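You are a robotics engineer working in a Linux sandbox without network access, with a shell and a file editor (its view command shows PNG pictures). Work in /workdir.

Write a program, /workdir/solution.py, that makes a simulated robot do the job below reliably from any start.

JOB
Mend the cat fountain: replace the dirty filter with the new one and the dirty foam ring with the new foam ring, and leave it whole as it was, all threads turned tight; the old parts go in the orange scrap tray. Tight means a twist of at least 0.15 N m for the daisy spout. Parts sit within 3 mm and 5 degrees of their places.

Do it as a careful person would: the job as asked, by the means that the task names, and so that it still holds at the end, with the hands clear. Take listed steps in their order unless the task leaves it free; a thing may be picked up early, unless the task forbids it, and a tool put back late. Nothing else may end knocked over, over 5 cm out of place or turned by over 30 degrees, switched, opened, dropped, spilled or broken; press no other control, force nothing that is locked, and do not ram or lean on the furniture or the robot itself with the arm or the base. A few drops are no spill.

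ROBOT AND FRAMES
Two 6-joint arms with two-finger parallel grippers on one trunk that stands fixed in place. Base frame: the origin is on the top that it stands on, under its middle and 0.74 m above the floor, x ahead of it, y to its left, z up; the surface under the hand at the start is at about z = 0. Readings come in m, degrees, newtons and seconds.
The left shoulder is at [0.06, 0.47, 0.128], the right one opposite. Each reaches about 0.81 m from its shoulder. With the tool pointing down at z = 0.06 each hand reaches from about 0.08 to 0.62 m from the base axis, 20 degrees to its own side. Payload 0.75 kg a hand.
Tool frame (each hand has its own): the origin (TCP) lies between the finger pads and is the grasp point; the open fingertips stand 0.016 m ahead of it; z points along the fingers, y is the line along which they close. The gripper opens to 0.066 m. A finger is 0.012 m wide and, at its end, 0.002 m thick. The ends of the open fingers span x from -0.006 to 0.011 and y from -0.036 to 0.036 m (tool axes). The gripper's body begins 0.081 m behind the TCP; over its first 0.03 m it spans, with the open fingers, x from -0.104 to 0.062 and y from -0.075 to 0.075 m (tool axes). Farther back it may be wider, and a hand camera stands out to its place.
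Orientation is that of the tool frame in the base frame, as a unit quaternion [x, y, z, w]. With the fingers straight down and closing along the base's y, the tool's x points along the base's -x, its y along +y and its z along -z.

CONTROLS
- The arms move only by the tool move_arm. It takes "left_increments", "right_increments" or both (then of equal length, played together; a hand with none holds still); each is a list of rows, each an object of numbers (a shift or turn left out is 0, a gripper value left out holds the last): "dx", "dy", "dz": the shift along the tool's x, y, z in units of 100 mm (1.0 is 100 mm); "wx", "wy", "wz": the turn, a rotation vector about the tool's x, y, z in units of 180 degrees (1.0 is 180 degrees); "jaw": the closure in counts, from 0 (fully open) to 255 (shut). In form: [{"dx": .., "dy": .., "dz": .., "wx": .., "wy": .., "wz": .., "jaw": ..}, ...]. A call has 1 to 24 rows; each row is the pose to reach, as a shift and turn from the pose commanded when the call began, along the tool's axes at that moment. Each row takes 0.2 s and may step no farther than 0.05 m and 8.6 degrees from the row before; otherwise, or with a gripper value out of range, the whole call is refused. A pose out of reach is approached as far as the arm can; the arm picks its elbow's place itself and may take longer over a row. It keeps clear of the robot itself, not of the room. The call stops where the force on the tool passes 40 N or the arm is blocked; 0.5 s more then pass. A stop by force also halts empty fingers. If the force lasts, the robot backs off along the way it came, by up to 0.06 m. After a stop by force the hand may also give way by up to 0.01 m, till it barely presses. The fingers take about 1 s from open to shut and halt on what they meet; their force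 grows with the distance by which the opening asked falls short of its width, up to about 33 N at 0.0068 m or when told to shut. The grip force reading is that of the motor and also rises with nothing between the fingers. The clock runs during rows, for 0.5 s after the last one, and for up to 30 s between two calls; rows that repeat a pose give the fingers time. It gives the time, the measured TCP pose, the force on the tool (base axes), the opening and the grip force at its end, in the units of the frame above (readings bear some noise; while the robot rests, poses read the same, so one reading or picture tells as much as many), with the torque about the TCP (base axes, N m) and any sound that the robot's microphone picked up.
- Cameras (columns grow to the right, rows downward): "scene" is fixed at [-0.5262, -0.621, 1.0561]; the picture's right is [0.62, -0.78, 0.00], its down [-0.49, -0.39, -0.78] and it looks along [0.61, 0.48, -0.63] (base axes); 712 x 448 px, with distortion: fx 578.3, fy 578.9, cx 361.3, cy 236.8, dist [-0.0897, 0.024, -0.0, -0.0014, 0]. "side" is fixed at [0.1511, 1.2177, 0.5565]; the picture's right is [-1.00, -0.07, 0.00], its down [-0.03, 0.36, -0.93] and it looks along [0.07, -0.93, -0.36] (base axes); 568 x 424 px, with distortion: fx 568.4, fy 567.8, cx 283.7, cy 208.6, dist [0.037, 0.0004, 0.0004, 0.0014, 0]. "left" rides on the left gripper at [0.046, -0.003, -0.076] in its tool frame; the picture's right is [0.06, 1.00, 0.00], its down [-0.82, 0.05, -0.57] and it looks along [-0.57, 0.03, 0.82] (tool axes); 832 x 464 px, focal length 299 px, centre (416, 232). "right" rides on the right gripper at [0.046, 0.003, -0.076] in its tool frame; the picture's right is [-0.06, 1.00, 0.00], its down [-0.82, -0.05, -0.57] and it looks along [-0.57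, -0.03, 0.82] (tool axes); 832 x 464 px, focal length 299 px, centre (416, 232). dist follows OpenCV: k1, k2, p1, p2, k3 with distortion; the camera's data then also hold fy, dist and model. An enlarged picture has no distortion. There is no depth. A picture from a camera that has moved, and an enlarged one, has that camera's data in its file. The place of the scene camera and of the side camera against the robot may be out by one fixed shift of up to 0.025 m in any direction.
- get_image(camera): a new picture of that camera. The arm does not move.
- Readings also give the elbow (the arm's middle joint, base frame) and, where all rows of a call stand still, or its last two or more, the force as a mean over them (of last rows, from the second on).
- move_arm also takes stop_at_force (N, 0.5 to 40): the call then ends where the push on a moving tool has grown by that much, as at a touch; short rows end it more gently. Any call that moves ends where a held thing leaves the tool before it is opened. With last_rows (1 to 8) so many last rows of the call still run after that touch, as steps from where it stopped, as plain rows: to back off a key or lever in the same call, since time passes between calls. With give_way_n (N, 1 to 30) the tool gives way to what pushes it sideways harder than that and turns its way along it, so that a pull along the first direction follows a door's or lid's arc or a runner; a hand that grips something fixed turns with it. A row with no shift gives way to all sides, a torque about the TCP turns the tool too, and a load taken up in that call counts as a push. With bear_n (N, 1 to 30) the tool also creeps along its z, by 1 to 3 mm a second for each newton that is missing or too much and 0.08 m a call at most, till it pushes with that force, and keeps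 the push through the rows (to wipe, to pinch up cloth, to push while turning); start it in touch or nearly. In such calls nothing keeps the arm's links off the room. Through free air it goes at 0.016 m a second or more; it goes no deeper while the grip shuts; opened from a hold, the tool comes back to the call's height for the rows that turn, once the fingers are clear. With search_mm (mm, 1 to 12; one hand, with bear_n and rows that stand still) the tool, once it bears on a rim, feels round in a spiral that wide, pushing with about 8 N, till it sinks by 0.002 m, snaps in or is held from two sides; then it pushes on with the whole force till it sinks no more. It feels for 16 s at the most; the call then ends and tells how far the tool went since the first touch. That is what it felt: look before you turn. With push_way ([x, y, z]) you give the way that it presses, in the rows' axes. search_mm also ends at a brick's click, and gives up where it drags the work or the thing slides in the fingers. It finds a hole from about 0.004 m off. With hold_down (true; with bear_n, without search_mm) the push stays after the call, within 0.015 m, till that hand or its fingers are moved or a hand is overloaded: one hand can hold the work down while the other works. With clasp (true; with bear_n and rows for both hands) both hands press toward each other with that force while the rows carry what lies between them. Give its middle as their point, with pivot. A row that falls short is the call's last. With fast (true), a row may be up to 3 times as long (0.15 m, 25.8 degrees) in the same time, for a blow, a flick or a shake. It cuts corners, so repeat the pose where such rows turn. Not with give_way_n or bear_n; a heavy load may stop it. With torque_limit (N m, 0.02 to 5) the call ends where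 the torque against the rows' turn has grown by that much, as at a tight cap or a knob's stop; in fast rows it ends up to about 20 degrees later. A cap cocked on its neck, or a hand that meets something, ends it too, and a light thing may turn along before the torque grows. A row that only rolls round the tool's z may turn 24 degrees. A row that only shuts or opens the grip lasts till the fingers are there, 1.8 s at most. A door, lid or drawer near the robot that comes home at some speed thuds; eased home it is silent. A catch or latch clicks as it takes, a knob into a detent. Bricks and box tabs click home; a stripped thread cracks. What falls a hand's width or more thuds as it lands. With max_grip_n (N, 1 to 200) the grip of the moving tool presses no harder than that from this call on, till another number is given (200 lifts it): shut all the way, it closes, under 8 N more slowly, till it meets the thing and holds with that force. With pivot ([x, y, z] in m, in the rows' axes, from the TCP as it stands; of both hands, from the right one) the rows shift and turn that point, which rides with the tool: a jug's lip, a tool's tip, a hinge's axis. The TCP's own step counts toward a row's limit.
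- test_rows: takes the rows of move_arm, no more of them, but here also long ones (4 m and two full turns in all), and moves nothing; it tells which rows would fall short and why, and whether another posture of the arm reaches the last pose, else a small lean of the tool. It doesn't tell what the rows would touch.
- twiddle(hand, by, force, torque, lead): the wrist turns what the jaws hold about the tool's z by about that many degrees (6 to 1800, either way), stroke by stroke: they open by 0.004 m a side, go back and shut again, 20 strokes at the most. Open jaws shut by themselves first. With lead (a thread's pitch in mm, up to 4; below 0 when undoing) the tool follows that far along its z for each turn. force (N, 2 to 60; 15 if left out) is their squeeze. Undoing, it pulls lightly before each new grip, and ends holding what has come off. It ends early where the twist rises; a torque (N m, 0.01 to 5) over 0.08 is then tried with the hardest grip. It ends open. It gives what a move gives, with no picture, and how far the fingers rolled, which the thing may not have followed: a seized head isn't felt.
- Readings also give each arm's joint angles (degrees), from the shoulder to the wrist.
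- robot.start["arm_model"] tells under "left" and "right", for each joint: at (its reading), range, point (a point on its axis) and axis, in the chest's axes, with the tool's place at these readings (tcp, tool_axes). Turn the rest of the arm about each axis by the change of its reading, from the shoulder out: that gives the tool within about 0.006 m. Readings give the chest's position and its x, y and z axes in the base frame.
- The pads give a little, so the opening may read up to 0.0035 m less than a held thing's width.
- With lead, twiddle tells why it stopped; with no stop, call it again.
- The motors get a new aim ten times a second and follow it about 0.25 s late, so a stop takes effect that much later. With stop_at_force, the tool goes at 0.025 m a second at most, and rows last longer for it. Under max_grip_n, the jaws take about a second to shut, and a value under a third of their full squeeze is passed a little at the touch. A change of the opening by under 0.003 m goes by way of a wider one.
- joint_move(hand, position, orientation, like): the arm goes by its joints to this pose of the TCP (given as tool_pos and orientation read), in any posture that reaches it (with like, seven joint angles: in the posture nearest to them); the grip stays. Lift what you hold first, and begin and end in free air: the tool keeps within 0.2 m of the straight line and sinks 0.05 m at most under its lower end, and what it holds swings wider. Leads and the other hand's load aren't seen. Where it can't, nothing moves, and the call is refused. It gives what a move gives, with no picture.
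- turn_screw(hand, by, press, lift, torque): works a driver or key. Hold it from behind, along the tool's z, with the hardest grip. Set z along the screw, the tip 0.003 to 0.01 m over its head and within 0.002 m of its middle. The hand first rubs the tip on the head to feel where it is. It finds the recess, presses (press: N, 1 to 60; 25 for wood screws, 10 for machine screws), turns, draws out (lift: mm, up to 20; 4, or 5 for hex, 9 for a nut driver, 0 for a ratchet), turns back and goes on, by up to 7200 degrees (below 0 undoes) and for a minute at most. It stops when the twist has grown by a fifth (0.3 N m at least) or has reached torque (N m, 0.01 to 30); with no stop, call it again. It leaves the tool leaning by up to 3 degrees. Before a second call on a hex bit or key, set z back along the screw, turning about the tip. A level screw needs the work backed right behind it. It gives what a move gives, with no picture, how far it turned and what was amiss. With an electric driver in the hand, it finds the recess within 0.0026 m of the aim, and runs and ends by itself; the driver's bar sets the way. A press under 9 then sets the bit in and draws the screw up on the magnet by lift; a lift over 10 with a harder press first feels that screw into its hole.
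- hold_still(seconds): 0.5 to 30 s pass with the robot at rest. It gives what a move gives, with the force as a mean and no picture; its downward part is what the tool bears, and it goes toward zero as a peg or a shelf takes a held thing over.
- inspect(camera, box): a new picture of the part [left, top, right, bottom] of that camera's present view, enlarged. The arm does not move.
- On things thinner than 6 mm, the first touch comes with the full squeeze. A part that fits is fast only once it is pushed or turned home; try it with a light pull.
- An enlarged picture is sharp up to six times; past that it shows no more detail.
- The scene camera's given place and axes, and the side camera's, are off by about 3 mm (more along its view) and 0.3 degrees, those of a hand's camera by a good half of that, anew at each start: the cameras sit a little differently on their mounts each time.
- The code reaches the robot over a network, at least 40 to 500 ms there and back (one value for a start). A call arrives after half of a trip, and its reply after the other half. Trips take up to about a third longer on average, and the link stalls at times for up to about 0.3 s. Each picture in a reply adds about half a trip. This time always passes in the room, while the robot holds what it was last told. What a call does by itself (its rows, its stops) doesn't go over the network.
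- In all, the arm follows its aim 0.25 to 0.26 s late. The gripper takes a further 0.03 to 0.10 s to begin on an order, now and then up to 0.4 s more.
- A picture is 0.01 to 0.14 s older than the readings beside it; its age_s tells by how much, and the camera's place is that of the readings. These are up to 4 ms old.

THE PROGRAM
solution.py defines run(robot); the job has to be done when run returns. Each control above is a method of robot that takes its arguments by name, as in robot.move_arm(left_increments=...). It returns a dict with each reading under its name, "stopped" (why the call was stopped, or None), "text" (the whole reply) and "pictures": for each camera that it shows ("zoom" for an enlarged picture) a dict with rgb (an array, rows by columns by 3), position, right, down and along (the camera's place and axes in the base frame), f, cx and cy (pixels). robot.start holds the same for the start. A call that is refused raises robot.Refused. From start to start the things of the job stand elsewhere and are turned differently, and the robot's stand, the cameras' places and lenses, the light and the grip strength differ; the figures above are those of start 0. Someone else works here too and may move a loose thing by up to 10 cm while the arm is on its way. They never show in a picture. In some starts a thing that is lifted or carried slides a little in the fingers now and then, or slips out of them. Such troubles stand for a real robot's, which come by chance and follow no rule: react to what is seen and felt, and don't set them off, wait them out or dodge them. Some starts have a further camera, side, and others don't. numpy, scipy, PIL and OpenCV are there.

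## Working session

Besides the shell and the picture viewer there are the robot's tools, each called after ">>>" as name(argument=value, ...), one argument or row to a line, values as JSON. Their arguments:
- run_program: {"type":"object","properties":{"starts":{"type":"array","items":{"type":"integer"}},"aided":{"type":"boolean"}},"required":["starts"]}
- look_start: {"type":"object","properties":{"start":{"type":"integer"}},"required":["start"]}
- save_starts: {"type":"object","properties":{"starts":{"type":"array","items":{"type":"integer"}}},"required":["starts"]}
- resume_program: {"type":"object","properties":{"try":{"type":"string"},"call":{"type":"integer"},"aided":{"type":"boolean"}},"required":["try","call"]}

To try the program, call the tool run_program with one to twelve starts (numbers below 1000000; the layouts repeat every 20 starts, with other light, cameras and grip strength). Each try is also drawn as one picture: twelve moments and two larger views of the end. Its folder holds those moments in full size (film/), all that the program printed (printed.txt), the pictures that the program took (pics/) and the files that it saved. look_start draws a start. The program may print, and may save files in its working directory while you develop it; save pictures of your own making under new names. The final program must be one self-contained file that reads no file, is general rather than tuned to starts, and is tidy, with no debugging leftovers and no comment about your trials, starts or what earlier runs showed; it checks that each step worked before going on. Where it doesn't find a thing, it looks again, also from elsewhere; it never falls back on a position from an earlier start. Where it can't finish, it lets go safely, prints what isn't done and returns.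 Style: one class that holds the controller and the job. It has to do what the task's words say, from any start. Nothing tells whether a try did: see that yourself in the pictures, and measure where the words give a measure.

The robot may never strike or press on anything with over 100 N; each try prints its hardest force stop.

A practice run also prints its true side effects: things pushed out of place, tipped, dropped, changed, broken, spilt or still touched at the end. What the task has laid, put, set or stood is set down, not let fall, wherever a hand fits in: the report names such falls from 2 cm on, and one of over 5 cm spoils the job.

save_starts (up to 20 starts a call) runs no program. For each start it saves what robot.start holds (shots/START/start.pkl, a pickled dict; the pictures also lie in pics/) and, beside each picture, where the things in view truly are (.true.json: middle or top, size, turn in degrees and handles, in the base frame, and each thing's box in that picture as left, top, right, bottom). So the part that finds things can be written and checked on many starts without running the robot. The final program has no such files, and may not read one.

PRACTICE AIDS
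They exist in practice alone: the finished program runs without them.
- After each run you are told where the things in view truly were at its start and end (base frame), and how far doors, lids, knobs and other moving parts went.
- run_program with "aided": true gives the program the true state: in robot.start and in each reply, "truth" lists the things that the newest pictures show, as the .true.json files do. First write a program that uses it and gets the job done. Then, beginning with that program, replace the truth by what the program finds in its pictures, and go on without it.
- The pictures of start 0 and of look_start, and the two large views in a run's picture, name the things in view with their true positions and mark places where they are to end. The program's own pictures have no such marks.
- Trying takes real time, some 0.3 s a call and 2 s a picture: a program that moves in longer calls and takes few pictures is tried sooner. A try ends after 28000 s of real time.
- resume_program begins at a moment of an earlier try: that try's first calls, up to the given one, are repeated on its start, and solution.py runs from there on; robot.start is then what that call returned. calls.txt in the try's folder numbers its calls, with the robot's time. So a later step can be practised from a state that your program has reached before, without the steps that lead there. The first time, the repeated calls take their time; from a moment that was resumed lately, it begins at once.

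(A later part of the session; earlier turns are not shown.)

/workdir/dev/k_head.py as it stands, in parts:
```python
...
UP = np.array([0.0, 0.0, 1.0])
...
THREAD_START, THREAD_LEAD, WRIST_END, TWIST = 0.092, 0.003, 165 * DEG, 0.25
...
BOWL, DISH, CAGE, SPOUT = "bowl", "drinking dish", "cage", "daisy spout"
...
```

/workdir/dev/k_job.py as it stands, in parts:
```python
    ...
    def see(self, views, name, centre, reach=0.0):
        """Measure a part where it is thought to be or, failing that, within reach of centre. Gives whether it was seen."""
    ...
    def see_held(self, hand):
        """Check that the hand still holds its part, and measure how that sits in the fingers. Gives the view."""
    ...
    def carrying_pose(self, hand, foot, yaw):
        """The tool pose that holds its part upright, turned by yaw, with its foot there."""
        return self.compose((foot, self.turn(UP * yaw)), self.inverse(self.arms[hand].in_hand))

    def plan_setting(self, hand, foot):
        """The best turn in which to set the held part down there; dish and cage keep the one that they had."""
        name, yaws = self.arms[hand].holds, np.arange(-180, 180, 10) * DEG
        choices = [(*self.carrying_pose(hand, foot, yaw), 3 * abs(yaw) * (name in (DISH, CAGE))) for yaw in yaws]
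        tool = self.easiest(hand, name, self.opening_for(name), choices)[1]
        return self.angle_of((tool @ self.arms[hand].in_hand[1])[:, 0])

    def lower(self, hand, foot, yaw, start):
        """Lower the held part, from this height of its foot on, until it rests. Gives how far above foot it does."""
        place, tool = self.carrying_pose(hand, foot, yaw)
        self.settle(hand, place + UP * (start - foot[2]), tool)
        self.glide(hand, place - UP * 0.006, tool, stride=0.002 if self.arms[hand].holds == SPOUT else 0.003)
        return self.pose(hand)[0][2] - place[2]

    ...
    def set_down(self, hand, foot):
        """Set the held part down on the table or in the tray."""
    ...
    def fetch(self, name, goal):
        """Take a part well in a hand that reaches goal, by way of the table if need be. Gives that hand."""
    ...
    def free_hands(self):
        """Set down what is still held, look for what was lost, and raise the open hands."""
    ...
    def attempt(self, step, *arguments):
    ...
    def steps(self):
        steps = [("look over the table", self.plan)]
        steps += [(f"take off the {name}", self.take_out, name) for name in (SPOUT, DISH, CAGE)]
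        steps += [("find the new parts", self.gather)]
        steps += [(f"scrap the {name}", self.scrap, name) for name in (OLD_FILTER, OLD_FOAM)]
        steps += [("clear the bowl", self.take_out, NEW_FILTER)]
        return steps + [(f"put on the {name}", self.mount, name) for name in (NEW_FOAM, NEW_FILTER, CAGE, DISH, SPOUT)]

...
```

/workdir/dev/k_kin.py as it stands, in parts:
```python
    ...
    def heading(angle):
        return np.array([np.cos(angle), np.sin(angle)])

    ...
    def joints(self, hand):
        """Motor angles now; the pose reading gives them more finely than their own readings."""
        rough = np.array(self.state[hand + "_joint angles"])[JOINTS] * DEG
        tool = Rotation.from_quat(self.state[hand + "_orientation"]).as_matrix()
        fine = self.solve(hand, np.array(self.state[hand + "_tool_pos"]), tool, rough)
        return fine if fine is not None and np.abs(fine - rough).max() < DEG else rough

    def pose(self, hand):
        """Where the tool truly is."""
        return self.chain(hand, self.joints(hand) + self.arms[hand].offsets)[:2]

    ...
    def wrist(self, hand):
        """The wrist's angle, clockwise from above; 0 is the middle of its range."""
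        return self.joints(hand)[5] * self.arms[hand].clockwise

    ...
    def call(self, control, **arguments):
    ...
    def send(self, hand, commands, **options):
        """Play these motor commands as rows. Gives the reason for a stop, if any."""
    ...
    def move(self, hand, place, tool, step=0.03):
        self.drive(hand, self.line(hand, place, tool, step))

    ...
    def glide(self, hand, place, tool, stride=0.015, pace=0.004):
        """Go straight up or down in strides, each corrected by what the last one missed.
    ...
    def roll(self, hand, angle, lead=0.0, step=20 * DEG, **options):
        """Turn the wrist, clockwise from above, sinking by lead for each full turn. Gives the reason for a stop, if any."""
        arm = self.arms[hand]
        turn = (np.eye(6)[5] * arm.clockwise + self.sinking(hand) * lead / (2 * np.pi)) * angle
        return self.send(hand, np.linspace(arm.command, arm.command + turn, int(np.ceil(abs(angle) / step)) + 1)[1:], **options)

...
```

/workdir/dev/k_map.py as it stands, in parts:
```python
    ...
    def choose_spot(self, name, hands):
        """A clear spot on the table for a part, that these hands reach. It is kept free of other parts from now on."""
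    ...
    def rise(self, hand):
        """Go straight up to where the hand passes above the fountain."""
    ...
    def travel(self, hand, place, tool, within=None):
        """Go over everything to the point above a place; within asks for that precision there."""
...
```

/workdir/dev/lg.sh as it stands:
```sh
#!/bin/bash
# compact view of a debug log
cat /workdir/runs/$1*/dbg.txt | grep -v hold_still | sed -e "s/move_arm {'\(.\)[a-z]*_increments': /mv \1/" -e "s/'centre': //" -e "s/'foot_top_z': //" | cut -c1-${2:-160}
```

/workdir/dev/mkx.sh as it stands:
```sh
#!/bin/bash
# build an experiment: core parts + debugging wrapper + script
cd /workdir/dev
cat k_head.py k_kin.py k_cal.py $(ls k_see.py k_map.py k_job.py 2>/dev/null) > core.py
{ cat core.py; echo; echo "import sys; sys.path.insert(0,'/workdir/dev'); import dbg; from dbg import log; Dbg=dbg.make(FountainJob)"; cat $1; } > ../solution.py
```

```bash
cd /workdir/dev; for r in 035_start213 035_start248; do echo == $r; ./lg.sh $r 170 | awk '/STEP 12/{f=1} f' | awk '/slip_on/{g=1} /> screw|> set_down/{g=0} g' | grep -E 'slip_on|LOWER|held|in_hand|see True|TROUBLE|dashes' ; done
```

```text
== 035_start213
> slip_on left t=982
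  ~ held daisy spout [ 81.3 255.1 119.4] lean 0.3 err [-2.7  0.1 -0.6] true tilt 0 yaw 150.0
  in_hand [ 1.5  1.  52.3] [-0.3 -0. ]
  dashes (6, [81.6, 255.1, 64.0], '0.5')
  ~ see True bowl [ 81.6 255.    0. ] lean 0.0 err [-2.4  0.   0. ] true tilt 0 yaw -81.0
  LOWER 10.8
  ~ held daisy spout [ 83.2 256.1 119.5] lean 0.2 err [-2.8  0.1 -0.5] true tilt 1 yaw 151.0
  in_hand [ 1.6  1.  52. ] [-0.3 -0. ]
  dashes (7, [81.7, 255.2, 63.8], '0.4')
  ~ see True bowl [ 81.7 255.1   0. ] lean 0.0 err [-2.3  0.1  0. ] true tilt 0 yaw -81.0
  LOWER 11.0
@ TROUBLE in slip_on #753 Trouble('the daisy spout does not go on')
> slip_on left t=1104
  ~ held daisy spout [ 81.4 255.9 118.8] lean 0.1 err [-2.6  0.9 -1.2] true tilt 0 yaw 150.0
  in_hand [ 2.1  1.  52.2] [-0.1 -0. ]
  dashes (6, [81.4, 255.3, 63.9], '0.3')
  ~ see True bowl [ 81.4 255.2   0. ] lean 0.0 err [-2.6  0.2  0. ] true tilt 0 yaw -81.0
  LOWER 10.9
  ~ held daisy spout [ 81.7 255.5 120.5] lean 0.2 err [-3.3 -0.5 -0.5] true tilt 1 yaw 151.0
  in_hand [ 2.5  1.  52.1] [-0.1 -0. ]
  dashes (6, [81.6, 255.2, 64.0], '0.5')
  ~ see True bowl [ 81.6 255.2   0. ] lean 0.0 err [-2.4  0.2  0. ] true tilt 0 yaw -81.0
  LOWER -2.5
== 035_start248
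> slip_on left t=1749
  ~ held daisy spout [167.1 102.9 121.1] lean 0.2 err [-2.9 -0.1  1.1] true tilt 2 yaw 179.0
  in_hand [ 2.8  0.8 50.7] [-0.3  0. ]
  dashes (8, [166.3, 99.4, 64.4], '0.3')
  ~ see True bowl [166.4  99.5   0. ] lean 0.0 err [-2.6 -0.5  0. ] true tilt 0 yaw -38.0
  LOWER 11.4
  ~ held daisy spout [165.9 101.3 120.3] lean 0.1 err [-3.1 -0.7  1.3] true tilt 3 yaw 179.0
  in_hand [ 3.1  0.7 51. ] [-0.3  0. ]
  dashes (8, [166.0, 99.9, 64.3], '0.3')
  ~ see True bowl [166.   99.9   0. ] lean 0.0 err [-3.  -0.1  0. ] true tilt 0 yaw -38.0
  LOWER 11.2
@ TROUBLE in slip_on #1095 Trouble('the daisy spout does not go on')
> slip_on left t=1900
  ~ held daisy spout [166.5 102.1 119.6] lean 0.2 err [-2.5  0.1  0.6] true tilt 0 yaw -176.0
  in_hand [ 2.6  0.6 51.7] [0.1 0. ]
  dashes (8, [165.9, 100.1, 64.4], '0.3')
  ~ see True bowl [165.9 100.1   0. ] lean 0.0 err [-3.1  0.1  0. ] true tilt 0 yaw -38.0
  LOWER 11.6
  ~ held daisy spout [163.6 101.7 121.3] lean 0.3 err [-2.4 -0.3  0.3] true tilt 2 yaw -176.0
  in_hand [ 2.8  0.6 51.9] [0.1 0. ]
  dashes (8, [165.9, 100.0, 64.3], '0.3')
  ~ see True bowl [165.9 100.    0. ] lean 0.0 err [-3.1  0.   0. ] true tilt 0 yaw -38.0
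  LOWER 10.7
@ TROUBLE in slip_on #1208 Trouble('the daisy spout does not go on')
> slip_on left t=2052
  ~ held daisy spout [166.2 101.6 123.2] lean 0.5 err [-2.8  0.6  0.2] true tilt 1 yaw -165.0
  in_hand [ 2.1  0.8 53.6] [-0.2  0. ]
  dashes (8, [165.9, 100.2, 64.3], '0.2')
  ~ see True bowl [165.9 100.2   0. ] lean 0.0 err [-3.1  0.2  0. ] true tilt 0 yaw -38.0
  LOWER -1.5
```

```bash
cd /workdir/dev; cat k_see.py
```

```text
    # ---------------------------------------------------------------- finding round parts by their edges

    def new_part(self, profile, marks, face, fine=(), zone=(0, 99, -1), slant=5 * DEG, **facts):
        corners = np.array(profile, float)
        solid = cv2.fillPoly(np.zeros((400, 480), np.uint8), [np.round((corners + [0, 50]) * 2).astype(np.int32)], 1)
        depth, away = (cv2.distanceTransform(mask, cv2.DIST_L2, 5) for mask in (solid, 1 - solid))
        sides = np.roll(corners, -1, 0) - corners
        normals = sides[:, ::-1] * [1, -1]
        edges = [(corner, normals[i - 1], normals[i]) for i, corner in enumerate(corners)
                 if zone[0] < corner[0] < zone[1] and corner[1] > zone[2] and tuple(corner) not in marks
                 and sides[i - 1] @ normals[i] > 0]
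        edges += [(np.array(mark), UP[1:], -UP[1:]) for mark in marks]
        points, faces, ranges = [], [], []
        for (radius, height), *beside in edges:
            count = int(np.clip(2.5 * radius, 20, 120))
            outward = self.heading(np.arange(count) * 2 * np.pi / count).T
            points.append(np.c_[radius * outward, np.full(count, height)] / 1000)
            faces.append([np.c_[r * outward, np.full(count, z)] for r, z in beside])
            ranges += [0.14 if (radius, height) in fine else np.inf] * count
        patch = [np.r_[r * self.heading(a), face[2]] / 1000 for r in np.linspace(face[0], face[1], 3) for a in np.arange(19) / 3]
        return SimpleNamespace(field=(away - depth) / 2000, points=np.vstack(points), faces=np.hstack(faces),
                               ranges=np.array(ranges), patch=np.array(patch), face=np.array(face) / 1000,
                               radius=corners[:, 0].max() / 1000, height=corners[:, 1].max() / 1000, slant=slant, **facts)

    def distance(self, name, pose, points):
        """How far points are from a part's surface; below zero inside it."""
        local = (points - pose[0]) @ pose[1]
        field = self.parts[name].field
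        row, column = (local[..., 2] + 0.05) * 2000 + 0.5, np.hypot(local[..., 0], local[..., 1]) * 2000 + 0.5
        return field[np.clip(row, 0, field.shape[0] - 1).astype(int), np.minimum(column, field.shape[1] - 1).astype(int)]

    def finger_points(self, gap, side):
        return np.array([(x, side * (gap / 2 + y), z) for z, *xs, thick in FINGER for x in xs for y in (0, thick)])

    def prepare(self, view):
        """The view with a white-balanced image, its edges and a mask of what the fingers leave in sight."""
        view = SimpleNamespace(**vars(view))
        view.image = view.rgb.astype(np.float32) * self.arms[view.hand].balance
        view.soft = cv2.GaussianBlur(np.sqrt(view.image + 10), (0, 0), 0.7)
        slope = cv2.Sobel(view.soft, -1, 1, 0, scale=0.25) + 1j * cv2.Sobel(view.soft, -1, 0, 1, scale=0.25)
        grain = (slope ** 2).sum(2)
        grain /= np.abs(grain) + 0.25
        hidden = np.zeros(view.rgb.shape[:2], np.uint8)
        for side in (-1, 1):
            pixels = self.project(view, view.tcp + self.finger_points(view.gap, side) @ view.tool.T)
            cv2.fillConvexPoly(hidden, cv2.convexHull(np.clip(pixels, -4000, 4000).astype(np.int32)), 1)
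        hidden[[0, -1]] = hidden[:, [0, -1]] = 1
        view.clear = (1 - cv2.dilate(hidden, np.ones((9, 9)))).astype(np.float32)
        view.grain = cv2.GaussianBlur(np.dstack([grain.real, grain.imag]) * view.clear[..., None], (0, 0), 1.0)
        return view

    @staticmethod
    def sample(image, pixels):
        flat = np.asarray(pixels, np.float32).reshape(len(pixels), -1, 2)
        values = cv2.remap(image, flat[..., 0], flat[..., 1], cv2.INTER_LINEAR)
        return values.reshape(pixels.shape[:-1] + image.shape[2:])

    def in_sight(self, view, points, solids):
        """Which points are hidden neither by the fingers nor by these (name, pose) solids."""
        seen = self.sample(view.clear, self.project(view, points)) > 0.5
        rays = view.place - points
        along = points[:, None] + (rays / np.linalg.norm(rays, axis=1)[:, None])[:, None] * np.arange(0.002, 0.11, 0.0025)[:, None]
        for name, pose in solids:
            seen &= self.distance(name, pose, along).min(1) > -0.0006
        return seen

    def contour(self, view, name, pose, others):
        """The points of a part that show as edges in a view, in the part's own axes."""
        part, (place, axes) = self.parts[name], pose
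        facing = (part.faces * ((view.place - place) @ axes - part.points)).sum(2) > 0
        points = part.points[(facing[0] != facing[1]) & (part.ranges > np.linalg.norm(view.place - place))]
        return points[self.in_sight(view, place + points @ axes.T, [(name, pose), *others])] if len(points) else points

    def drawn(self, view, pose, points):
        """The pixels of contour points, and the contour's normals there."""
        pixels, ahead = (self.project(view, pose[0] + (points + k * np.cross(UP, points)) @ pose[1].T) for k in (0, 0.01))
        return pixels, (ahead - pixels)[:, ::-1] * [1, -1] / np.linalg.norm(ahead - pixels, axis=1)[:, None]

    def snap(self, view, name, pose, reach, others):
        """Shift a pose sideways, by up to reach, to where most edges run along its contour. Gives their share and the pose."""
        points = self.contour(view, name, pose, others)
        if len(points) < 20:
            return 0.0, pose
        pixels, normals = self.drawn(view, pose, points)
        middle = pose[0] + pose[1][:, 2] * self.parts[name].face[2]
        span = int(min(reach * view.f / np.linalg.norm(middle - view.place), 60)) + 1
        grain = cv2.copyMakeBorder(view.grain, *[span] * 4, cv2.BORDER_CONSTANT)
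        votes = sum(grain[row:row + 2 * span + 1, column:column + 2 * span + 1] @ np.float32([x * x - y * y, 2 * x * y])
                    for (column, row), (x, y) in zip(np.round(pixels).astype(int), normals)) / len(points)
        shift = np.array(np.unravel_index(votes.argmax(), votes.shape))[::-1] - span
        return votes.max(), (pose[0] + self.on_level(view, self.project(view, middle) + shift, middle[2]) - middle, pose[1])

    def edge_offsets(self, view, pixels, normals, window):
        """For each pixel, how far along its normal the likeliest edge lies, and how strong that is."""
        steps = np.arange(-np.ceil(2.5 * window) - 1, np.ceil(2.5 * window) + 1.5, 0.5)
        across = normals[:, ::-1] * [1, -1]
        strips = np.stack([self.sample(view.soft, pixels[:, None] + k * across[:, None] + steps[:, None] * normals[:, None])
                           for k in (-1.5, 0, 1.5)])
        line = strips.mean(0)
        strength = np.linalg.norm(line[:, 2:] - line[:, :-2], axis=2)
        askew = np.linalg.norm(strips[2] - strips[0], axis=2)[:, 1:-1] / 3
        before, here, after = strength[:, :-2], strength[:, 1:-1], strength[:, 2:]
        offsets = steps[2:-2] + 0.25 * (after - before) / np.maximum(2 * here - before - after, 1e-6)
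        quality = np.where((here >= before) & (here > after), np.maximum(here - 1.5 * askew[:, 1:-1], 0), 0)
        best = (np.sqrt(quality) * np.exp(-0.5 * (steps[2:-2] / window) ** 2)).argmax(1)
        rows = np.arange(len(pixels))
        return np.clip(offsets[rows, best], steps[0], steps[-1]), quality[rows, best]

    def fit_part(self, views, name, pose, spread, others, windows):
        """Lay a part's contour on the edges in the views. spread: how far its middle may be from the given pose along
        the base's axes, and how far its axis may lean. Gives the pose, the share of the contour found and its length."""
        part, middle = self.parts[name], UP * self.parts[name].face[2]
        spread = np.r_[spread[:3], spread[3], spread[3]]
        x, support, count = np.zeros(5), 0.0, 0

        def posed(x):
            axes = pose[1] @ self.turn([x[3], x[4], 0])
            return pose[0] + x[:3] + (pose[1] - axes) @ middle, axes

        def pixels_at(x, view, points):
            place, axes = posed(x)
            return self.project(view, place + points @ axes.T)

        for window in windows:
            rows, offsets, strengths = [], [], []
            for view in views:
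                points = self.contour(view, name, posed(x), others)
                if not len(points):
                    continue
                pixels, normals = self.drawn(view, posed(x), points)
                offset, strength = self.edge_offsets(view, pixels, normals, window)
                rows.append(np.stack([((pixels_at(x + d, view, points) - pixels) * normals).sum(1) / 1e-5
                                      for d in np.eye(5) * 1e-5], 1))
                offsets.append(offset)
                strengths.append(strength)
            if sum(map(len, rows)) < 12:
                return SimpleNamespace(pose=pose, support=0.0, count=0)
            rows, offsets, strengths = np.vstack(rows), np.concatenate(offsets), np.concatenate(strengths)
            step = np.zeros(5)
            for _ in range(5):
                weights = strengths / (strengths + 0.4) / (1 + ((offsets - rows @ step) / (0.5 * window)) ** 2) / 2
                step = np.linalg.solve(rows.T @ (rows * weights[:, None]) + np.diag(spread ** -2.0),
                                       rows.T @ (weights * offsets) - x / spread ** 2)
            x = x + step
            support = np.mean(np.exp(-0.5 * (offsets - rows @ step) ** 2) * np.minimum(strengths / 0.3, 1))
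            count = len(rows)
        return SimpleNamespace(pose=posed(x), support=support, count=count)

    @staticmethod
    def chroma(colours):
        """Red and blue against green, as logarithms: the same in light and shade."""
        logs = np.log(colours + 12)
        return logs[..., [0, 2]] - logs[..., 1:2]

    def likeness(self, name, colours):
        """From 0 to 1, how much colours look like a part's."""
        own = np.array(self.parts[name].colour)
        miss = self.chroma(colours) - own
        size = np.linalg.norm(own)
        along = miss @ own / max(size, 1e-6)
        return np.exp(-0.5 * (((miss ** 2).sum(-1) - along ** 2) / (0.06 + 0.13 * size) ** 2 + (along / (0.06 + 0.3 * size)) ** 2))

    def likeness_at(self, view, name, pose, others):
        """How much the face of a part, if it lay at this pose, has that part's colour."""
        if self.parts[name].colour is None:
            return 1.0
        points = pose[0] + self.parts[name].patch @ pose[1].T
        points = points[self.in_sight(view, points, [(name, pose), *others])]
        return self.likeness(name, np.median(self.sample(view.image, self.project(view, points)), 0)) if len(points) > 5 else 0.0

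    def solids(self, *leave_out):
        return [(name, pose) for name, pose in self.poses.items() if name not in leave_out]

    def best_fit(self, views, name, guesses, reach):
        """The best proof of a part in the views near any of the (pose, spread) guesses, or None."""
        others = self.solids(name)
        snapped = [(*self.snap(views[-1], name, pose, reach, others), spread) for pose, spread in guesses]
        fits = []
        for _, pose, spread in sorted(snapped, key=lambda s: -s[0])[:5]:
            for _ in range(2 * (name == BOWL)):
                pose = self.snap(views[-1], name, pose, 0.006, others)[1]
            fit = self.fit_part(views, name, pose, spread, others, WINDOWS[3:] if name == BOWL else WINDOWS)
            fit.likeness = max(self.likeness_at(view, name, fit.pose, others) for view in views)
            if fit.support > 0.5 and fit.count >= 25 and fit.likeness > 0.15:
                fits.append(fit)
        return max(fits, key=lambda fit: fit.support, default=None)

    def flatten(self, view, image, centre, reach, z, cell):
        """An image laid on the level z round centre, and the points of its cells."""
        steps = np.arange(-reach, reach + cell / 2, cell)
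        points = np.stack(np.broadcast_arrays(centre[0] + steps[:, None], centre[1] + steps, z), -1)
        return self.sample(image, self.project(view, points)), points

    def colour_spots(self, view, name, centre, reach, count=4):
        """Pixels of the patches round centre that have a part's colour and about its size."""
        part, cell = self.parts[name], 0.002
        colours, points = self.flatten(view, view.image, centre, reach + 0.05, part.face[2], cell)
        clear = self.sample(view.clear, self.project(view, points))
        alike = (self.likeness(name, colours) * clear * np.minimum(colours.max(2) / 50, 1)).astype(np.float32)
        size = part.face[1] / cell
        votes = cv2.GaussianBlur(alike, (0, 0), 0.5 * size) - 1.2 * cv2.GaussianBlur(alike, (0, 0), 1.5 * size)
        peaks = (votes == cv2.dilate(votes, np.ones((11, 11)))) & (votes > 0.04)
        peaks &= np.linalg.norm(points[..., :2] - centre[:2], axis=2) < reach
        return self.project(view, points[peaks][np.argsort(-votes[peaks])[:count]])

    def ways_to_lie(self, view, name, pixel, flat):
        """The (pose, spread) guesses for a part whose face shows at this pixel."""
        face, guesses = UP * self.parts[name].face[2], []
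        for foot in (0.0, 0.004, 0.011, 0.02, 0.03, 0.04, 0.05, 0.062):
            middle = self.on_level(view, pixel, foot + face[2])
            outward = (middle - self.poses[BOWL][0]) * [1, 1, 0]
            if foot < 0.005 and np.linalg.norm(outward) > 0.08:
                guesses.append(((middle - face, np.eye(3)), [0.005, 0.005, 0.001, DEG]))
            if not flat and (0.03 if foot > 0.01 else 0.07) < np.linalg.norm(outward) < 0.115:
                for lean in (-15 * DEG, 0, 15 * DEG):
                    axes = self.turn(np.cross(UP, outward) * lean / np.linalg.norm(outward))
                    guesses.append(((middle - axes @ face, axes), [0.005, 0.005, 0.006, 8 * DEG]))
        return guesses

    def has_room(self, name, pose):
        """Whether a part could lie so, without being inside another."""
        part = self.parts[name]
        points = pose[0] + np.vstack([part.patch - UP * depth for depth in (0.003, 0.008)]) @ pose[1].T
        return (np.linalg.norm((pose[0] - self.poses[BOWL][0])[:2]) > part.radius
                and all(np.mean(self.distance(other, place, points) < 0.001) < (0.4 if other == BOWL else 0.12)
                        for other, place in self.solids(name)))

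    def spot_part(self, views, name, centre, reach, flat=False):
        """Find a loose part in the views, within reach of centre."""
        fits = [self.best_fit(views, name, self.ways_to_lie(views[-1], name, pixel, flat), 0.016)
                for pixel in self.colour_spots(views[-1], name, centre, reach)]
        fits = [fit for fit in fits if fit and fit.support > 0.65 and fit.count >= 40 and self.has_room(name, fit.pose)]
        return max(fits, key=lambda fit: fit.support * fit.likeness ** 0.2, default=None)
```

```bash
cd /workdir/dev; ./lg.sh 035_start248 175 | awk '/STEP 12/{f=1} f' | awk '/> approach/{g=1} /LOWER/{print; exit} g' | cut -c1-175 | tail -62
```

```text
> approach left daisy spout t=1708
#1016 t=1711 mv l2, 'max_grip_n': 200} p [164.1 100.2 138.3] tilt [-0.3 -0. ] yaw -50 F [0.9, -1.6, -6.2] Mz 0.02 gap 66.0 0.2 
  easiest left daisy spout [350.  42.  54.] yaw -266 z [ 0.  0. -1.] crowd 0.00
#1017 t=1717 mv l24} p [347.2  40.7 134.2] tilt [-0.4  0.2] yaw -267 F [-12.1, 16.9, -5.3] Mz -0.07 gap 66.0 0.0 
#1018 t=1718 mv l1} p [348.7  40.4 134. ] tilt [-0.3  0.1] yaw -266 F [-12.6, 16.3, -5.3] Mz -0.05 gap 66.0 0.0 
#1020 look left
  fit daisy spout 1 1 ('sup 0.85 n 48 like 0.90', [349.7, 41.8, -1.0], '0.2')
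  ~ see True daisy spout [349.7  41.8  -1. ] lean 0.2 err [-3.3 -2.2 -1. ] true tilt 0 yaw -173.0
#1021 t=1721 mv l1} p [349.2  40.8 133.9] tilt [-0.3  0.1] yaw -266 F [3.2, -5.4, -1.5] Mz 0.04 gap 66.0 0.1 
#1022 t=1723 mv l2, 'max_grip_n': 200} p [349.   41.3 134. ] tilt [-0.4  0.2] yaw -266 F [4.9, -8.3, -1.1] Mz 0.05 gap 66.0 0.1 
#1023 t=1726 mv l12} p [348.1  42.3  82.4] tilt [-0.6  0.6] yaw -266 F [-6.3, 8.2, -6.0] Mz -0.04 gap 66.0 0.1 
#1024 t=1728 mv l8} p [347.8  42.   85.8] tilt [-0.2  0.3] yaw -266 F [-2.7, 5.4, -4.0] Mz 0.03 gap 66.0 0.1 
#1025 t=1731 mv l8} p [351.5  41.9  88. ] tilt [ 0.1 -0.2] yaw -266 F [-3.4, 4.3, -4.3] Mz 0.01 gap 66.0 0.1 
#1026 t=1733 mv l8} p [351.7  39.6  92.7] tilt [ 0.3 -0.4] yaw -266 F [3.4, -5.1, 0.6] Mz 0.0 gap 66.0 0.0 
#1028 look left
  fit daisy spout 2 1 ('sup 0.85 n 95 like 0.96', [349.6, 41.9, -1.2], '0.3')
  ~ see True daisy spout [349.6  41.9  -1.2] lean 0.3 err [-3.4 -2.1 -1.2] true tilt 0 yaw -173.0
#1029 t=1736 mv l2} p [350.9  40.6  87.4] tilt [ 0.3 -0.4] yaw -266 F [2.5, -3.7, 5.1] Mz 0.0 gap 66.0 0.1 
#1030 t=1738 mv l2} p [350.2  41.1  79.4] tilt [ 0.3 -0.3] yaw -266 F [3.3, -3.7, 4.3] Mz -0.03 gap 66.0 0.1 
#1031 t=1739 mv l2} p [350.3  41.   70.4] tilt [ 0.3 -0.4] yaw -266 F [2.5, -2.4, 5.1] Mz -0.02 gap 66.0 0.0 
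#1032 t=1740 mv l2} p [349.5  41.6  62.2] tilt [-0.1  0. ] yaw -266 F [3.1, -2.9, 5.4] Mz -0.02 gap 66.0 0.0 
#1033 t=1742 mv l2} p [349.5  41.5  56.4] tilt [-0.1  0. ] yaw -266 F [1.7, -3.1, 5.3] Mz -0.02 gap 66.0 0.0 
#1034 t=1743 mv l1} p [349.3  41.4  52.2] tilt [-0.1  0. ] yaw -266 F [2.7, -4.2, 5.1] Mz 0.0 gap 66.0 0.1 
  glide True [-0.3 -0.7 -0.6]
#1035 t=1745 mv l2, 'max_grip_n': 33} p [349.1  42.   50.8] tilt [-0.1  0.1] yaw -266 F [0.0, -0.5, 6.5] Mz 0.01 gap 52.6 30.3 
#1036 t=1748 mv l9} p [349.   42.8 171.6] tilt [-0.2  0.4] yaw -266 F [-13.7, 19.4, -7.2] Mz 0.0 gap 52.6 30.3 
#1038 look left
  fit daisy spout 1 5 ('sup 0.81 n 47 like 0.99', [347.7, 42.7, 121.2], '0.4')
  ~ held daisy spout [347.7  42.7 121.2] lean 0.4 err [-3.3 -1.3  1.2] true tilt 1 yaw -173.0
  in_hand [ 2.9  0.8 50.6] [-0.3  0. ]
> slip_on left t=1749
  easiest left daisy spout [168. 101. 143.] yaw 84 z [ 0.    0.01 -1.  ] crowd 0.00
#1059 t=1760 mv l9} p [169.3 103.2 174.4] tilt [ 0.3 -0.4] yaw 85 F [4.7, -13.6, 3.3] Mz 0.04 gap 52.6 29.6 
#1060 t=1760 mv l1} p [168.8 103.7 174.6] tilt [ 0.3 -0.5] yaw 86 F [4.5, -13.7, 2.7] Mz -0.01 gap 52.6 29.8 
#1061 t=1762 mv l1} p [168.5 103.4 172.2] tilt [ 0.3 -0.1] yaw 86 F [-1.4, 7.4, -3.2] Mz -0.05 gap 52.6 29.8 
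#1063 look left
  fit daisy spout 1 5 ('sup 0.86 n 47 like 0.99', [167.1, 102.9, 121.1], '0.2')
  ~ held daisy spout [167.1 102.9 121.1] lean 0.2 err [-2.9 -0.1  1.1] true tilt 2 yaw 179.0
  in_hand [ 2.8  0.8 50.7] [-0.3  0. ]
  dashes (8, [166.3, 99.4, 64.4], '0.3')
  ~ see True bowl [166.4  99.5   0. ] lean 0.0 err [-2.6 -0.5  0. ] true tilt 0 yaw -38.0
#1064 t=1766 mv l8} p [168.9 102.3 167.9] tilt [ 0.2 -0.2] yaw 86 F [3.1, -7.7, 1.3] Mz -0.01 gap 52.6 29.6 
#1065 t=1769 mv l8} p [166.9 102.6 165.3] tilt [0.  0.5] yaw 86 F [1.2, -7.1, 0.1] Mz 0.01 gap 52.6 30.2 
#1066 t=1772 mv l8} p [168.7 103.  166.8] tilt [0.  0.5] yaw 86 F [1.5, -5.8, -0.4] Mz -0.04 gap 52.6 29.1 
#1067 t=1774 mv l8} p [166.1 102.7 166.1] tilt [0.1 0.2] yaw 86 F [-3.0, 4.9, -6.1] Mz 0.02 gap 52.6 29.9 
#1068 t=1775 mv l1} p [166.4 102.6 164.9] tilt [0.2 0.1] yaw 86 F [0.2, -1.6, 5.0] Mz 0.04 gap 52.6 29.8 
#1069 t=1776 mv l1} p [166.4 102.2 161.6] tilt [0.  0.5] yaw 86 F [1.1, 0.3, 3.6] Mz -0.06 gap 52.6 30.2 
#1070 t=1777 mv l1} p [165.7 101.9 162.2] tilt [ 0.1 -0.1] yaw 86 F [4.4, -13.1, 2.5] Mz 0.04 gap 52.6 30.1 
#1071 t=1778 mv l1} p [165.9 102.7 159.8] tilt [ 0. -0.] yaw 86 F [-1.0, -0.9, 3.8] Mz 0.01 gap 52.6 29.4 
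#1072 t=1779 mv l1} p [166.4 101.4 156. ] tilt [0.1 0.1] yaw 86 F [0.2, -2.6, 5.0] Mz -0.02 gap 52.6 29.8 
#1073 t=1780 mv l1} p [167.5 102.  154.6] tilt [0.2 0.4] yaw 86 F [1.2, -2.7, 6.9] Mz -0.02 gap 52.6 29.9 
#1074 t=1781 mv l1} p [166.8 102.7 154.5] tilt [ 0.2 -0.2] yaw 86 F [4.8, -13.6, 2.5] Mz -0.03 gap 52.6 29.7 
#1075 t=1782 mv l1} p [166.4 102.6 154.5] tilt [ 0.2 -0.2] yaw 86 F [0.3, 3.4, 8.9] Mz 0.02 gap 52.6 29.6 
#1076 t=1784 mv l1} p [166.6 101.3 154. ] tilt [ 0.2 -0.5] yaw 86 F [-0.8, -1.3, 16.5] Mz 0.07 gap 52.6 29.6 
#1077 t=1784 mv l1} p [166.5 101.6 154.1] tilt [ 0.1 -0.4] yaw 85 F [-2.0, 4.0, -3.9] Mz 0.01 gap 52.7 29.3 
  glide False [-0.8 -0.2 17.4]
  LOWER 11.4
```

```bash
cd /workdir/dev; cat > t24.py <<'E'
import glob,re,sys,numpy as np
num=lambda s:np.array([float(x) for x in re.findall(r'-?\d+\.?\d*',s)])
for d in sorted(sum([glob.glob(f'/workdir/runs/{r}_start*') for r in sys.argv[1:]],[])):
    try: L=open(d+'/dbg.txt').read().split('\n')
    except: continue
    i0=[i for i,l in enumerate(L) if l.startswith('@ STEP 12')]
    if not i0: continue
    seen=None;out=None
    for l in L[i0[0]:]:
        if l.startswith('  ~ see True daisy'): seen=num(l.split('spout')[1].split('lean')[0])
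        if "'max_grip_n': 33" in l and seen is not None:
            p=num(l.split(' p ')[1].split('tilt')[0]); yaw=np.radians(num(l.split('yaw')[1])[0]); gap=num(l.split('gap')[1])[0]
            x=-np.array([np.cos(yaw),np.sin(yaw)]); y=np.array([-np.sin(yaw),np.cos(yaw)]); r=(seen-p)[:2]
            out=[d.split('/')[-1],'pre %.1f %.1f'%(r@x,r@y),'gap %.1f'%gap]; seen=None; ih=[];tt=[]
        if out and l.startswith('  ~ held'): tt.append(l.split('true tilt')[1].split()[0])
        if out and l.startswith('  in_hand'): ih.append(num(l)[:3])
        if out and l.startswith('  LOWER'): print(*out,'post',np.mean(ih,0).round(1),'tilt',*tt,l); out=None
E
python t24.py 028 029 030 033 035
```

```text
030_start120 pre 0.1 -0.2 gap 52.7 post [-0.2  0.6 52.2] tilt 1 0   LOWER -1.7
030_start122 pre 0.3 -0.0 gap 52.3 post [ 1.   0.4 52.9] tilt 0 1   LOWER -1.8
030_start129 pre -0.1 -0.8 gap 51.7 post [ 0.1  1.4 52.4] tilt 1 2   LOWER 11.2
030_start129 pre 0.0 -0.4 gap 52.9 post [ 0.4  1.4 53.8] tilt 0 1   LOWER 11.4
030_start129 pre 0.1 -0.1 gap 51.5 post [ 0.5  1.3 52.6] tilt 1 1   LOWER 11.5
030_start133 pre -0.4 0.3 gap 52.7 post [-1.2  0.3 52.9] tilt 0 1   LOWER -1.6
030_start134 pre 0.9 -0.6 gap 53.7 post [ 1.  -0.2 53.6] tilt 0 1   LOWER -2.4
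030_start135 pre 0.7 -0.1 gap 51.6 post [ 0.7  0.5 52.1] tilt 1 0   LOWER -1.9
030_start148 pre 0.4 0.1 gap 52.8 post [ 0.9 -1.4 53. ] tilt 1 0   LOWER 11.5
030_start155 pre 0.7 -0.1 gap 51.7 post [ 1.2 -1.2 52.7] tilt 0 1   LOWER 11.5
033_start202 pre 0.2 -1.0 gap 53.5 post [ 2.2  0.7 52.8] tilt 0 1   LOWER 11.2
033_start202 pre 0.5 0.5 gap 54.4 post [ 2.8  0.4 53.8] tilt 1 1   LOWER 11.6
033_start209 pre -0.4 -1.0 gap 51.4 post [-1.5  0.6 52.4] tilt 1 2   LOWER -1.4
033_start214 pre 0.3 -0.1 gap 51.8 post [-0.6  0.1 51.6] tilt 0 0   LOWER -1.2
033_start215 pre -0.2 -1.0 gap 53.5 post [-1.1 -0.7 53.8] tilt 1 1   LOWER -1.2
033_start217 pre 1.1 2.3 gap 53.4 post [ 2.   0.5 53.2] tilt 1 0   LOWER 11.3
033_start217 pre 1.1 -0.0 gap 53.3 post [ 1.8  0.6 53.2] tilt 0 0   LOWER -1.5
033_start228 pre 1.5 1.2 gap 52.7 post [ 0.1 -0.1 52. ] tilt 0 0   LOWER -1.5
033_start237 pre -0.2 -0.0 gap 54.4 post [ 1.1  0.2 53.4] tilt 1 1   LOWER -1.4
033_start257 pre 0.9 -1.4 gap 54.3 post [ 1.8  0.9 52.6] tilt 0 0   LOWER -1.7
035_start200 pre 0.1 -0.3 gap 53.7 post [-0.   0.6 53.9] tilt 0 1   LOWER -1.2
035_start201 pre -0.2 -0.9 gap 54.3 post [-0.6  0.4 54.4] tilt 1 0   LOWER -1.2
035_start205 pre 0.2 0.9 gap 52.7 post [ 2.2  0.6 53.6] tilt 0 0   LOWER -1.0
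035_start212 pre 0.7 -0.5 gap 52.9 post [ 2.  0. 51.] tilt 0 0   LOWER 11.5
035_start212 pre 1.2 0.7 gap 52.3 post [ 2.1  0.  51.4] tilt 1 1   LOWER 11.4
035_start212 pre 0.2 -0.4 gap 51.1 post [ 0.8  0.1 51.9] tilt 0 0   LOWER -1.6
035_start213 pre 0.2 -0.0 gap 52.3 post [ 1.4  1.  52.4] tilt 0 0   LOWER 10.8
035_start213 pre 1.5 0.3 gap 52.2 post [ 2.   1.  52.5] tilt 0 0   LOWER 10.9
035_start219 pre 1.8 0.1 gap 51.9 post [ 2.2 -0.3 52.5] tilt 1 1   LOWER 11.6
035_start228 pre 0.8 0.8 gap 53.7 post [-0.2 -0.2 52.8] tilt 1 1   LOWER -2.2
035_start233 pre 0.3 0.3 gap 51.7 post [ 1.6  0.1 51.8] tilt 0 0   LOWER -2.0
035_start237 pre 0.3 0.3 gap 53.0 post [ 1.6  0.4 53.2] tilt 0 0   LOWER -1.8
035_start248 pre 0.1 -0.5 gap 52.6 post [ 2.8  0.8 50.7] tilt 1 2   LOWER 11.4
035_start248 pre 0.4 -0.4 gap 52.8 post [ 2.7  0.6 51.6] tilt 0 0   LOWER 11.6
035_start248 pre 0.1 -0.2 gap 53.6 post [ 2.   0.8 53.7] tilt 1 1   LOWER -1.5
035_start257 pre 0.8 -0.4 gap 54.0 post [ 1.2  0.9 53.5] tilt 0 0   LOWER 11.0
035_start257 pre 0.1 0.7 gap 54.0 post [ 0.6  0.7 53.4] tilt 0 1   LOWER 10.9
035_start257 pre 0.2 -0.8 gap 53.7 post [ 0.6  0.8 53.5] tilt 0 0   LOWER -1.8
```

```bash
cd /workdir; grep -l search_mm dev/*.py; grep -l search_mm runs/*/calls.txt runs/*/dbg.txt 2>/dev/null; grep -h -A3 search_mm runs/*/dbg.txt runs/*/printed.txt 2>/dev/null | cut -c1-330 | head -30; cat dev/resume.txt; cat dev/xw.py | head -40
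```

```text
/workdir/runs/030_start148/ck400.pkl 8
def resumed(robot):
    import glob,pickle
    t=robot.start['time_s']
    f=min(open('/workdir/dev/resume.txt').read().split(),key=lambda f:np.abs(np.array(pickle.load(open(f,'rb'))['state']['left_joint angles'])-robot.start['left_joint angles']).sum()+np.abs(np.array(pickle.load(open(f,'rb'))['state']['right_joint angles'])-robot.start['right_joint angles']).sum()+0.05*abs(pickle.load(open(f,'rb'))['state']['time_s']-t))
    s=Dbg(robot,f); s.__dict__.setdefault('misses',dict.fromkeys(PARTS,0)); s.__dict__.setdefault('eased',{n:[] for n in RINGS}); log('@ resumed',f); return s,None
def rep(s,h,name,tag):
    s.call('get_image',camera=h); b=s.truths['cat fountain']; r=s.truths[name]; d=np.array(r['centre'])-b['centre']; p,R=s.pose(h)
    log('@ ',tag,'t%.0f'%s.state['time_s'],'bowl',b['centre'],b.get('tilt'),b.get('yaw'),'ring',r['centre'],r.get('tilt'),r.get('yaw'),'r %.0f z %.0f az %.0f'%(np.hypot(*d[:2])*1e3,d[2]*1e3+47,np.degrees(s.angle_of(d))-b['yaw']),'inhand',(R.T@(r['centre']-p)*1e3).round(),'z%.1f'%(p[2]*1e3),'Fz',s.state[h+'_ft_force'][2],'gap %.1f'%(s.gap(h)*1e3),s.state[h+'_gripper_force'])
    return np.array(r['centre'])
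```

```bash
cd /workdir/dev; cat > x17.py <<'E'
def run(robot):
    import traceback
    s=Dbg(robot); st=s.steps()
    for what,step,*args in st[:2]: s.attempt(step,*args)
    rng=np.random.default_rng(int(abs(robot.start['left_tool_pos'][0])*1e4)); part=s.parts[SPOUT]; rest=THREAD_START
    def rep(tag):
        s.call('get_image',camera=hand); b=s.truths['cat fountain']; t=s.truths[SPOUT]; d=s.truths[DISH]
        log('@ ',tag,'p',((s.pose(hand)[0]-place)*1e3).round(1),'bowl',b['centre'],b.get('tilt'),'dish',d['centre'][:2],d.get('tilt'),'spout',t['centre'],t.get('tilt'),'F',s.state[hand+'_ft_force'])
    for k in range(3):
      try:
        hand=s.fetch(SPOUT,s.poses[BOWL][0]); arm=s.arms[hand]
        yaw=s.plan_setting(hand,s.poses[BOWL][0]+UP*rest)
        s.travel(hand,*s.carrying_pose(hand,s.poses[BOWL][0],yaw))
        yaw+=WRIST_END+s.wrist(hand); s.roll(hand,-WRIST_END-s.wrist(hand))
        for j in range(2):
            s.move(hand,*s.carrying_pose(hand,s.poses[BOWL][0]+UP*(part.entry+0.015),yaw),step=0.008)
            view=s.see_held(hand); s.see([view],BOWL,None,0.12)
            a=rng.uniform(0,6.28); shift=0.0025*s.heading(a); place,tool=s.carrying_pose(hand,s.poses[BOWL][0]+UP*rest,yaw)
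            r=s.lower(hand,s.poses[BOWL][0]+np.r_[shift,rest],yaw,part.entry+0.012)
            rep('lower %d %d shift %s -> %.1f'%(k,j,(shift*1e3).round(1),r*1e3))
            if r>0.004:
                bear=(2,4,6)[k]; q0=s.joints(hand); c0=arm.command
                reply=s.call('move_arm',**{hand+'_increments':[{}]*4},bear_n=bear,search_mm=4)
                log('@ TEXT',bear,reply['stopped'],[l for l in reply['text'].split('\n') if not l.startswith(('left_','right_','chest','truth'))][:6])
                rep('searched')
                arm.command=s.joints(hand)
                s.send(hand,[arm.command]*2); rep('still')
                s.bear(hand); rep('bear')
            s.glide(hand,*s.carrying_pose(hand,s.poses[BOWL][0]+UP*(part.entry+0.005),yaw)); log('@ bias',np.degrees(arm.bias).round(2))
        s.rise(hand); s.set_down(hand,s.choose_spot(SPOUT,[hand]))
      except Exception as e:
        log('@ FAILED',traceback.format_exc()); s.free_hands()
E
./mkx.sh x17.py
```

```text
(no output)
```

>>> run_program(
  starts=[213,248,202,257],
  aided=true,
)

```text
start 213: the program crashed; ended at 497 s after 359 calls; force stops 2, the hardest at 40 N; side effects: fount dish is still touched; fount daisy is still touched; picture: runs/036_start213/film.png
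truly, at the start (base frame, m): cat fountain middle [0.084, 0.247, 0.047], turned -83.0 degrees; new foam ring middle [0.282, 0.007, 0.009], turned -7.0 degrees; new filter middle [0.134, 0.297, 0.015], turned -58.0 degrees; drinking dish middle [0.084, 0.247, 0.084], turned -83.0 degrees; daisy spout middle [0.084, 0.247, 0.111], turned -83.0 degrees; orange scrap tray top [0.228, -0.109, 0.004], turned -117.0 degrees; watering can middle [0.54, -0.51, 0.106], turned -90.0 degrees; small scrubbing brush middle [0.529, 0.453, 0.042], turned -75.0 degrees; leaflet middle [0.48, 0.031, 0.133], turned -99.0 degrees; orange scrap tray middle [0.228, -0.109, 0.013], turned -117.0 degrees
truly, at the end (base frame, m): cat fountain middle [0.242, 0.174, 0.047], turned -61.0 degrees; new foam ring middle [0.282, 0.007, 0.009], turned -7.0 degrees; new filter middle [0.268, 0.225, 0.038], turned -10.0 degrees; filter cage middle [0.242, 0.173, 0.058], turned -60.0 degrees; drinking dish middle [0.242, 0.174, 0.084], turned -60.0 degrees; daisy spout middle [0.237, 0.174, 0.135], turned 179.0 degrees; orange scrap tray top [0.228, -0.109, 0.004], turned -117.0 degrees; leaflet middle [0.48, 0.031, 0.133], turned -99.0 degrees; orange scrap tray middle [0.228, -0.109, 0.013], turned -117.0 degrees; watering can middle [0.54, -0.51, 0.106], turned -90.0 degrees; small scrubbing brush middle [0.529, 0.453, 0.042], turned -75.0 degrees
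 in run
    s.rise(hand); s.set_down(hand,s.choose_spot(SPOUT,[hand]))
                  ~~~~~~~~~~^^^^^^^^^^^^^^^^^^^^^^^^^^^^^^^^^^
  File "/workdir/dev/dbg.py", line 100, in w
    try: return _f(s,*a,**k)
                ~~^^^^^^^^^^
  File "solution.py", line 885, in set_down
    self.move(hand, *self.carrying_pose(hand, foot + UP * 0.035, yaw), step=0.02)
    ~~~~~~~~~^^^^^^^^^^^^^^^^^^^^^^^^^^^^^^^^^^^^^^^^^^^^^^^^^^^^^^^^^^^^^^^^^^^^
  File "solution.py", line 317, in move
    self.drive(hand, self.line(hand, place, tool, step))
    ~~~~~~~~~~^^^^^^^^^^^^^^^^^^^^^^^^^^^^^^^^^^^^^^^^^^
  File "solution.py", line 274, in drive
    raise Trouble(f"the {hand} hand met something ({stopped})")
<run_path>.Trouble: the left hand met something (stopped in row 5 (left hand): the force on the tool passed its limit at 40 N (the readings are from after the stop); the commanded pose is now the measured one)

During handling of the above exception, another exception occurred:

Traceback (most recent call last):
  File "solution.py", line 1704, in run
    log('@ FAILED',traceback.format_exc()); s.free_hands()
                                            ~~~~~~~~~~~~^^
  File "/workdir/dev/dbg.py", line 96, in free_hands
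    import traceback; log('@ RETRY'); Base.free_hands(s)
                                      ~~~~~~~~~~~~~~~^^^
  File "solution.py", line 1096, in free_hands
    self.set_down(hand, self.choose_spot(name, [hand]))
    ~~~~~~~~~~~~~^^^^^^^^^^^^^^^^^^^^^^^^^^^^^^^^^^^^^^
  File "/workdir/dev/dbg.py", line 100, in w
    try: return _f(s,*a,**k)
                ~~^^^^^^^^^^
  File "solution.py", line 885, in set_down
    self.move(hand, *self.carrying_pose(hand, foot + UP * 0.035, yaw), step=0.02)
    ~~~~~~~~~^^^^^^^^^^^^^^^^^^^^^^^^^^^^^^^^^^^^^^^^^^^^^^^^^^^^^^^^^^^^^^^^^^^^
  File "solution.py", line 317, in move
    self.drive(hand, self.line(hand, place, tool, step))
    ~~~~~~~~~~^^^^^^^^^^^^^^^^^^^^^^^^^^^^^^^^^^^^^^^^^^
  File "solution.py", line 274, in drive
    raise Trouble(f"the {hand} hand met something ({stopped})")
<run_path>.Trouble: the left hand met something (stopped in row 6 (left hand): the force on the tool passed its limit at 40 N (the readings are from after the stop); the commanded pose is now the measured one)

start 248: the program ran to its end; ended at 775 s after 535 calls; force stops 0; side effects: none; picture: runs/036_start248/film.png
truly, at the start (base frame, m): cat fountain middle [0.186, 0.092, 0.047], turned -65.0 degrees; new foam ring middle [0.096, 0.083, 0.017], turned -101.0 degrees; new filter middle [0.092, 0.184, 0.007], turned -88.0 degrees; drinking dish middle [0.186, 0.092, 0.084], turned -65.0 degrees; daisy spout middle [0.186, 0.092, 0.111], turned -65.0 degrees; orange scrap tray top [0.31, -0.116, 0.004], turned -178.0 degrees; orange scrap tray middle [0.31, -0.116, 0.013], turned -178.0 degrees; leaflet middle [0.573, -0.157, 0.133], turned -93.0 degrees; small scrubbing brush middle [0.579, 0.403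, 0.042], turned -75.0 degrees
truly, at the end (base frame, m): cat fountain middle [0.18, 0.097, 0.047], turned -61.0 degrees; new foam ring middle [0.087, 0.081, 0.066], turned -94.0 degrees; new filter middle [0.092, 0.184, 0.007], turned -88.0 degrees; drinking dish middle [0.177, 0.105, 0.096], turned -63.0 degrees; daisy spout middle [0.34, 0.05, 0.03], turned -163.0 degrees; orange scrap tray top [0.31, -0.116, 0.004], turned -178.0 degrees; orange scrap tray middle [0.31, -0.116, 0.013], turned -178.0 degrees; leaflet middle [0.573, -0.157, 0.133], turned -93.0 degrees; watering can middle [0.59, -0.56, 0.106], turned -90.0 degrees; small scrubbing brush middle [0.579, 0.403, 0.042], turned -75.0 degrees

start 202: the program ran to its end; ended at 702 s after 464 calls; force stops 0; side effects: none; picture: runs/036_start202/film.png
truly, at the start (base frame, m): cat fountain middle [0.257, -0.133, 0.047], turned 51.0 degrees; new foam ring middle [0.139, -0.084, 0.009], turned 96.0 degrees; new filter middle [0.146, -0.185, 0.007], turned 96.0 degrees; drinking dish middle [0.257, -0.133, 0.084], turned 51.0 degrees; daisy spout middle [0.257, -0.133, 0.111], turned 51.0 degrees; orange scrap tray top [0.119, 0.163, 0.004], turned -160.0 degrees
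truly, at the end (base frame, m): cat fountain middle [0.26, -0.138, 0.047], turned 50.0 degrees; new foam ring middle [0.139, -0.084, 0.009], turned 96.0 degrees; new filter middle [0.145, -0.186, 0.007], turned 96.0 degrees; drinking dish middle [0.259, -0.137, 0.084], turned 53.0 degrees; daisy spout middle [0.41, -0.211, 0.03], turned -83.0 degrees; orange scrap tray top [0.119, 0.163, 0.004], turned -160.0 degrees; orange scrap tray middle [0.119, 0.163, 0.013], turned -160.0 degrees

start 257: the program ran to its end; ended at 807 s after 510 calls; force stops 0; side effects: none; picture: runs/036_start257/film.png
truly, at the start (base frame, m): cat fountain middle [0.29, 0.15, 0.047], turned -26.0 degrees; new filter middle [0.223, 0.208, 0.015], turned -87.0 degrees; drinking dish middle [0.29, 0.15, 0.084], turned -26.0 degrees; daisy spout middle [0.29, 0.15, 0.111], turned -26.0 degrees; orange scrap tray top [0.26, -0.26, 0.004], turned -90.0 degrees; orange scrap tray middle [0.26, -0.26, 0.013], turned -90.0 degrees; leaflet middle [0.612, 0.037, 0.133], turned -89.0 degrees
truly, at the end (base frame, m): cat fountain middle [0.289, 0.153, 0.047], turned -24.0 degrees; new filter middle [0.213, 0.21, 0.077], turned -74.0 degrees; drinking dish middle [0.287, 0.157, 0.094], turned -26.0 degrees; daisy spout middle [0.111, 0.126, 0.03], turned 172.0 degrees; orange scrap tray top [0.26, -0.26, 0.004], turned -90.0 degrees; orange scrap tray middle [0.26, -0.26, 0.013], turned -90.0 degrees; watering can middle [0.64, -0.46, 0.106], turned -90.0 degrees
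```

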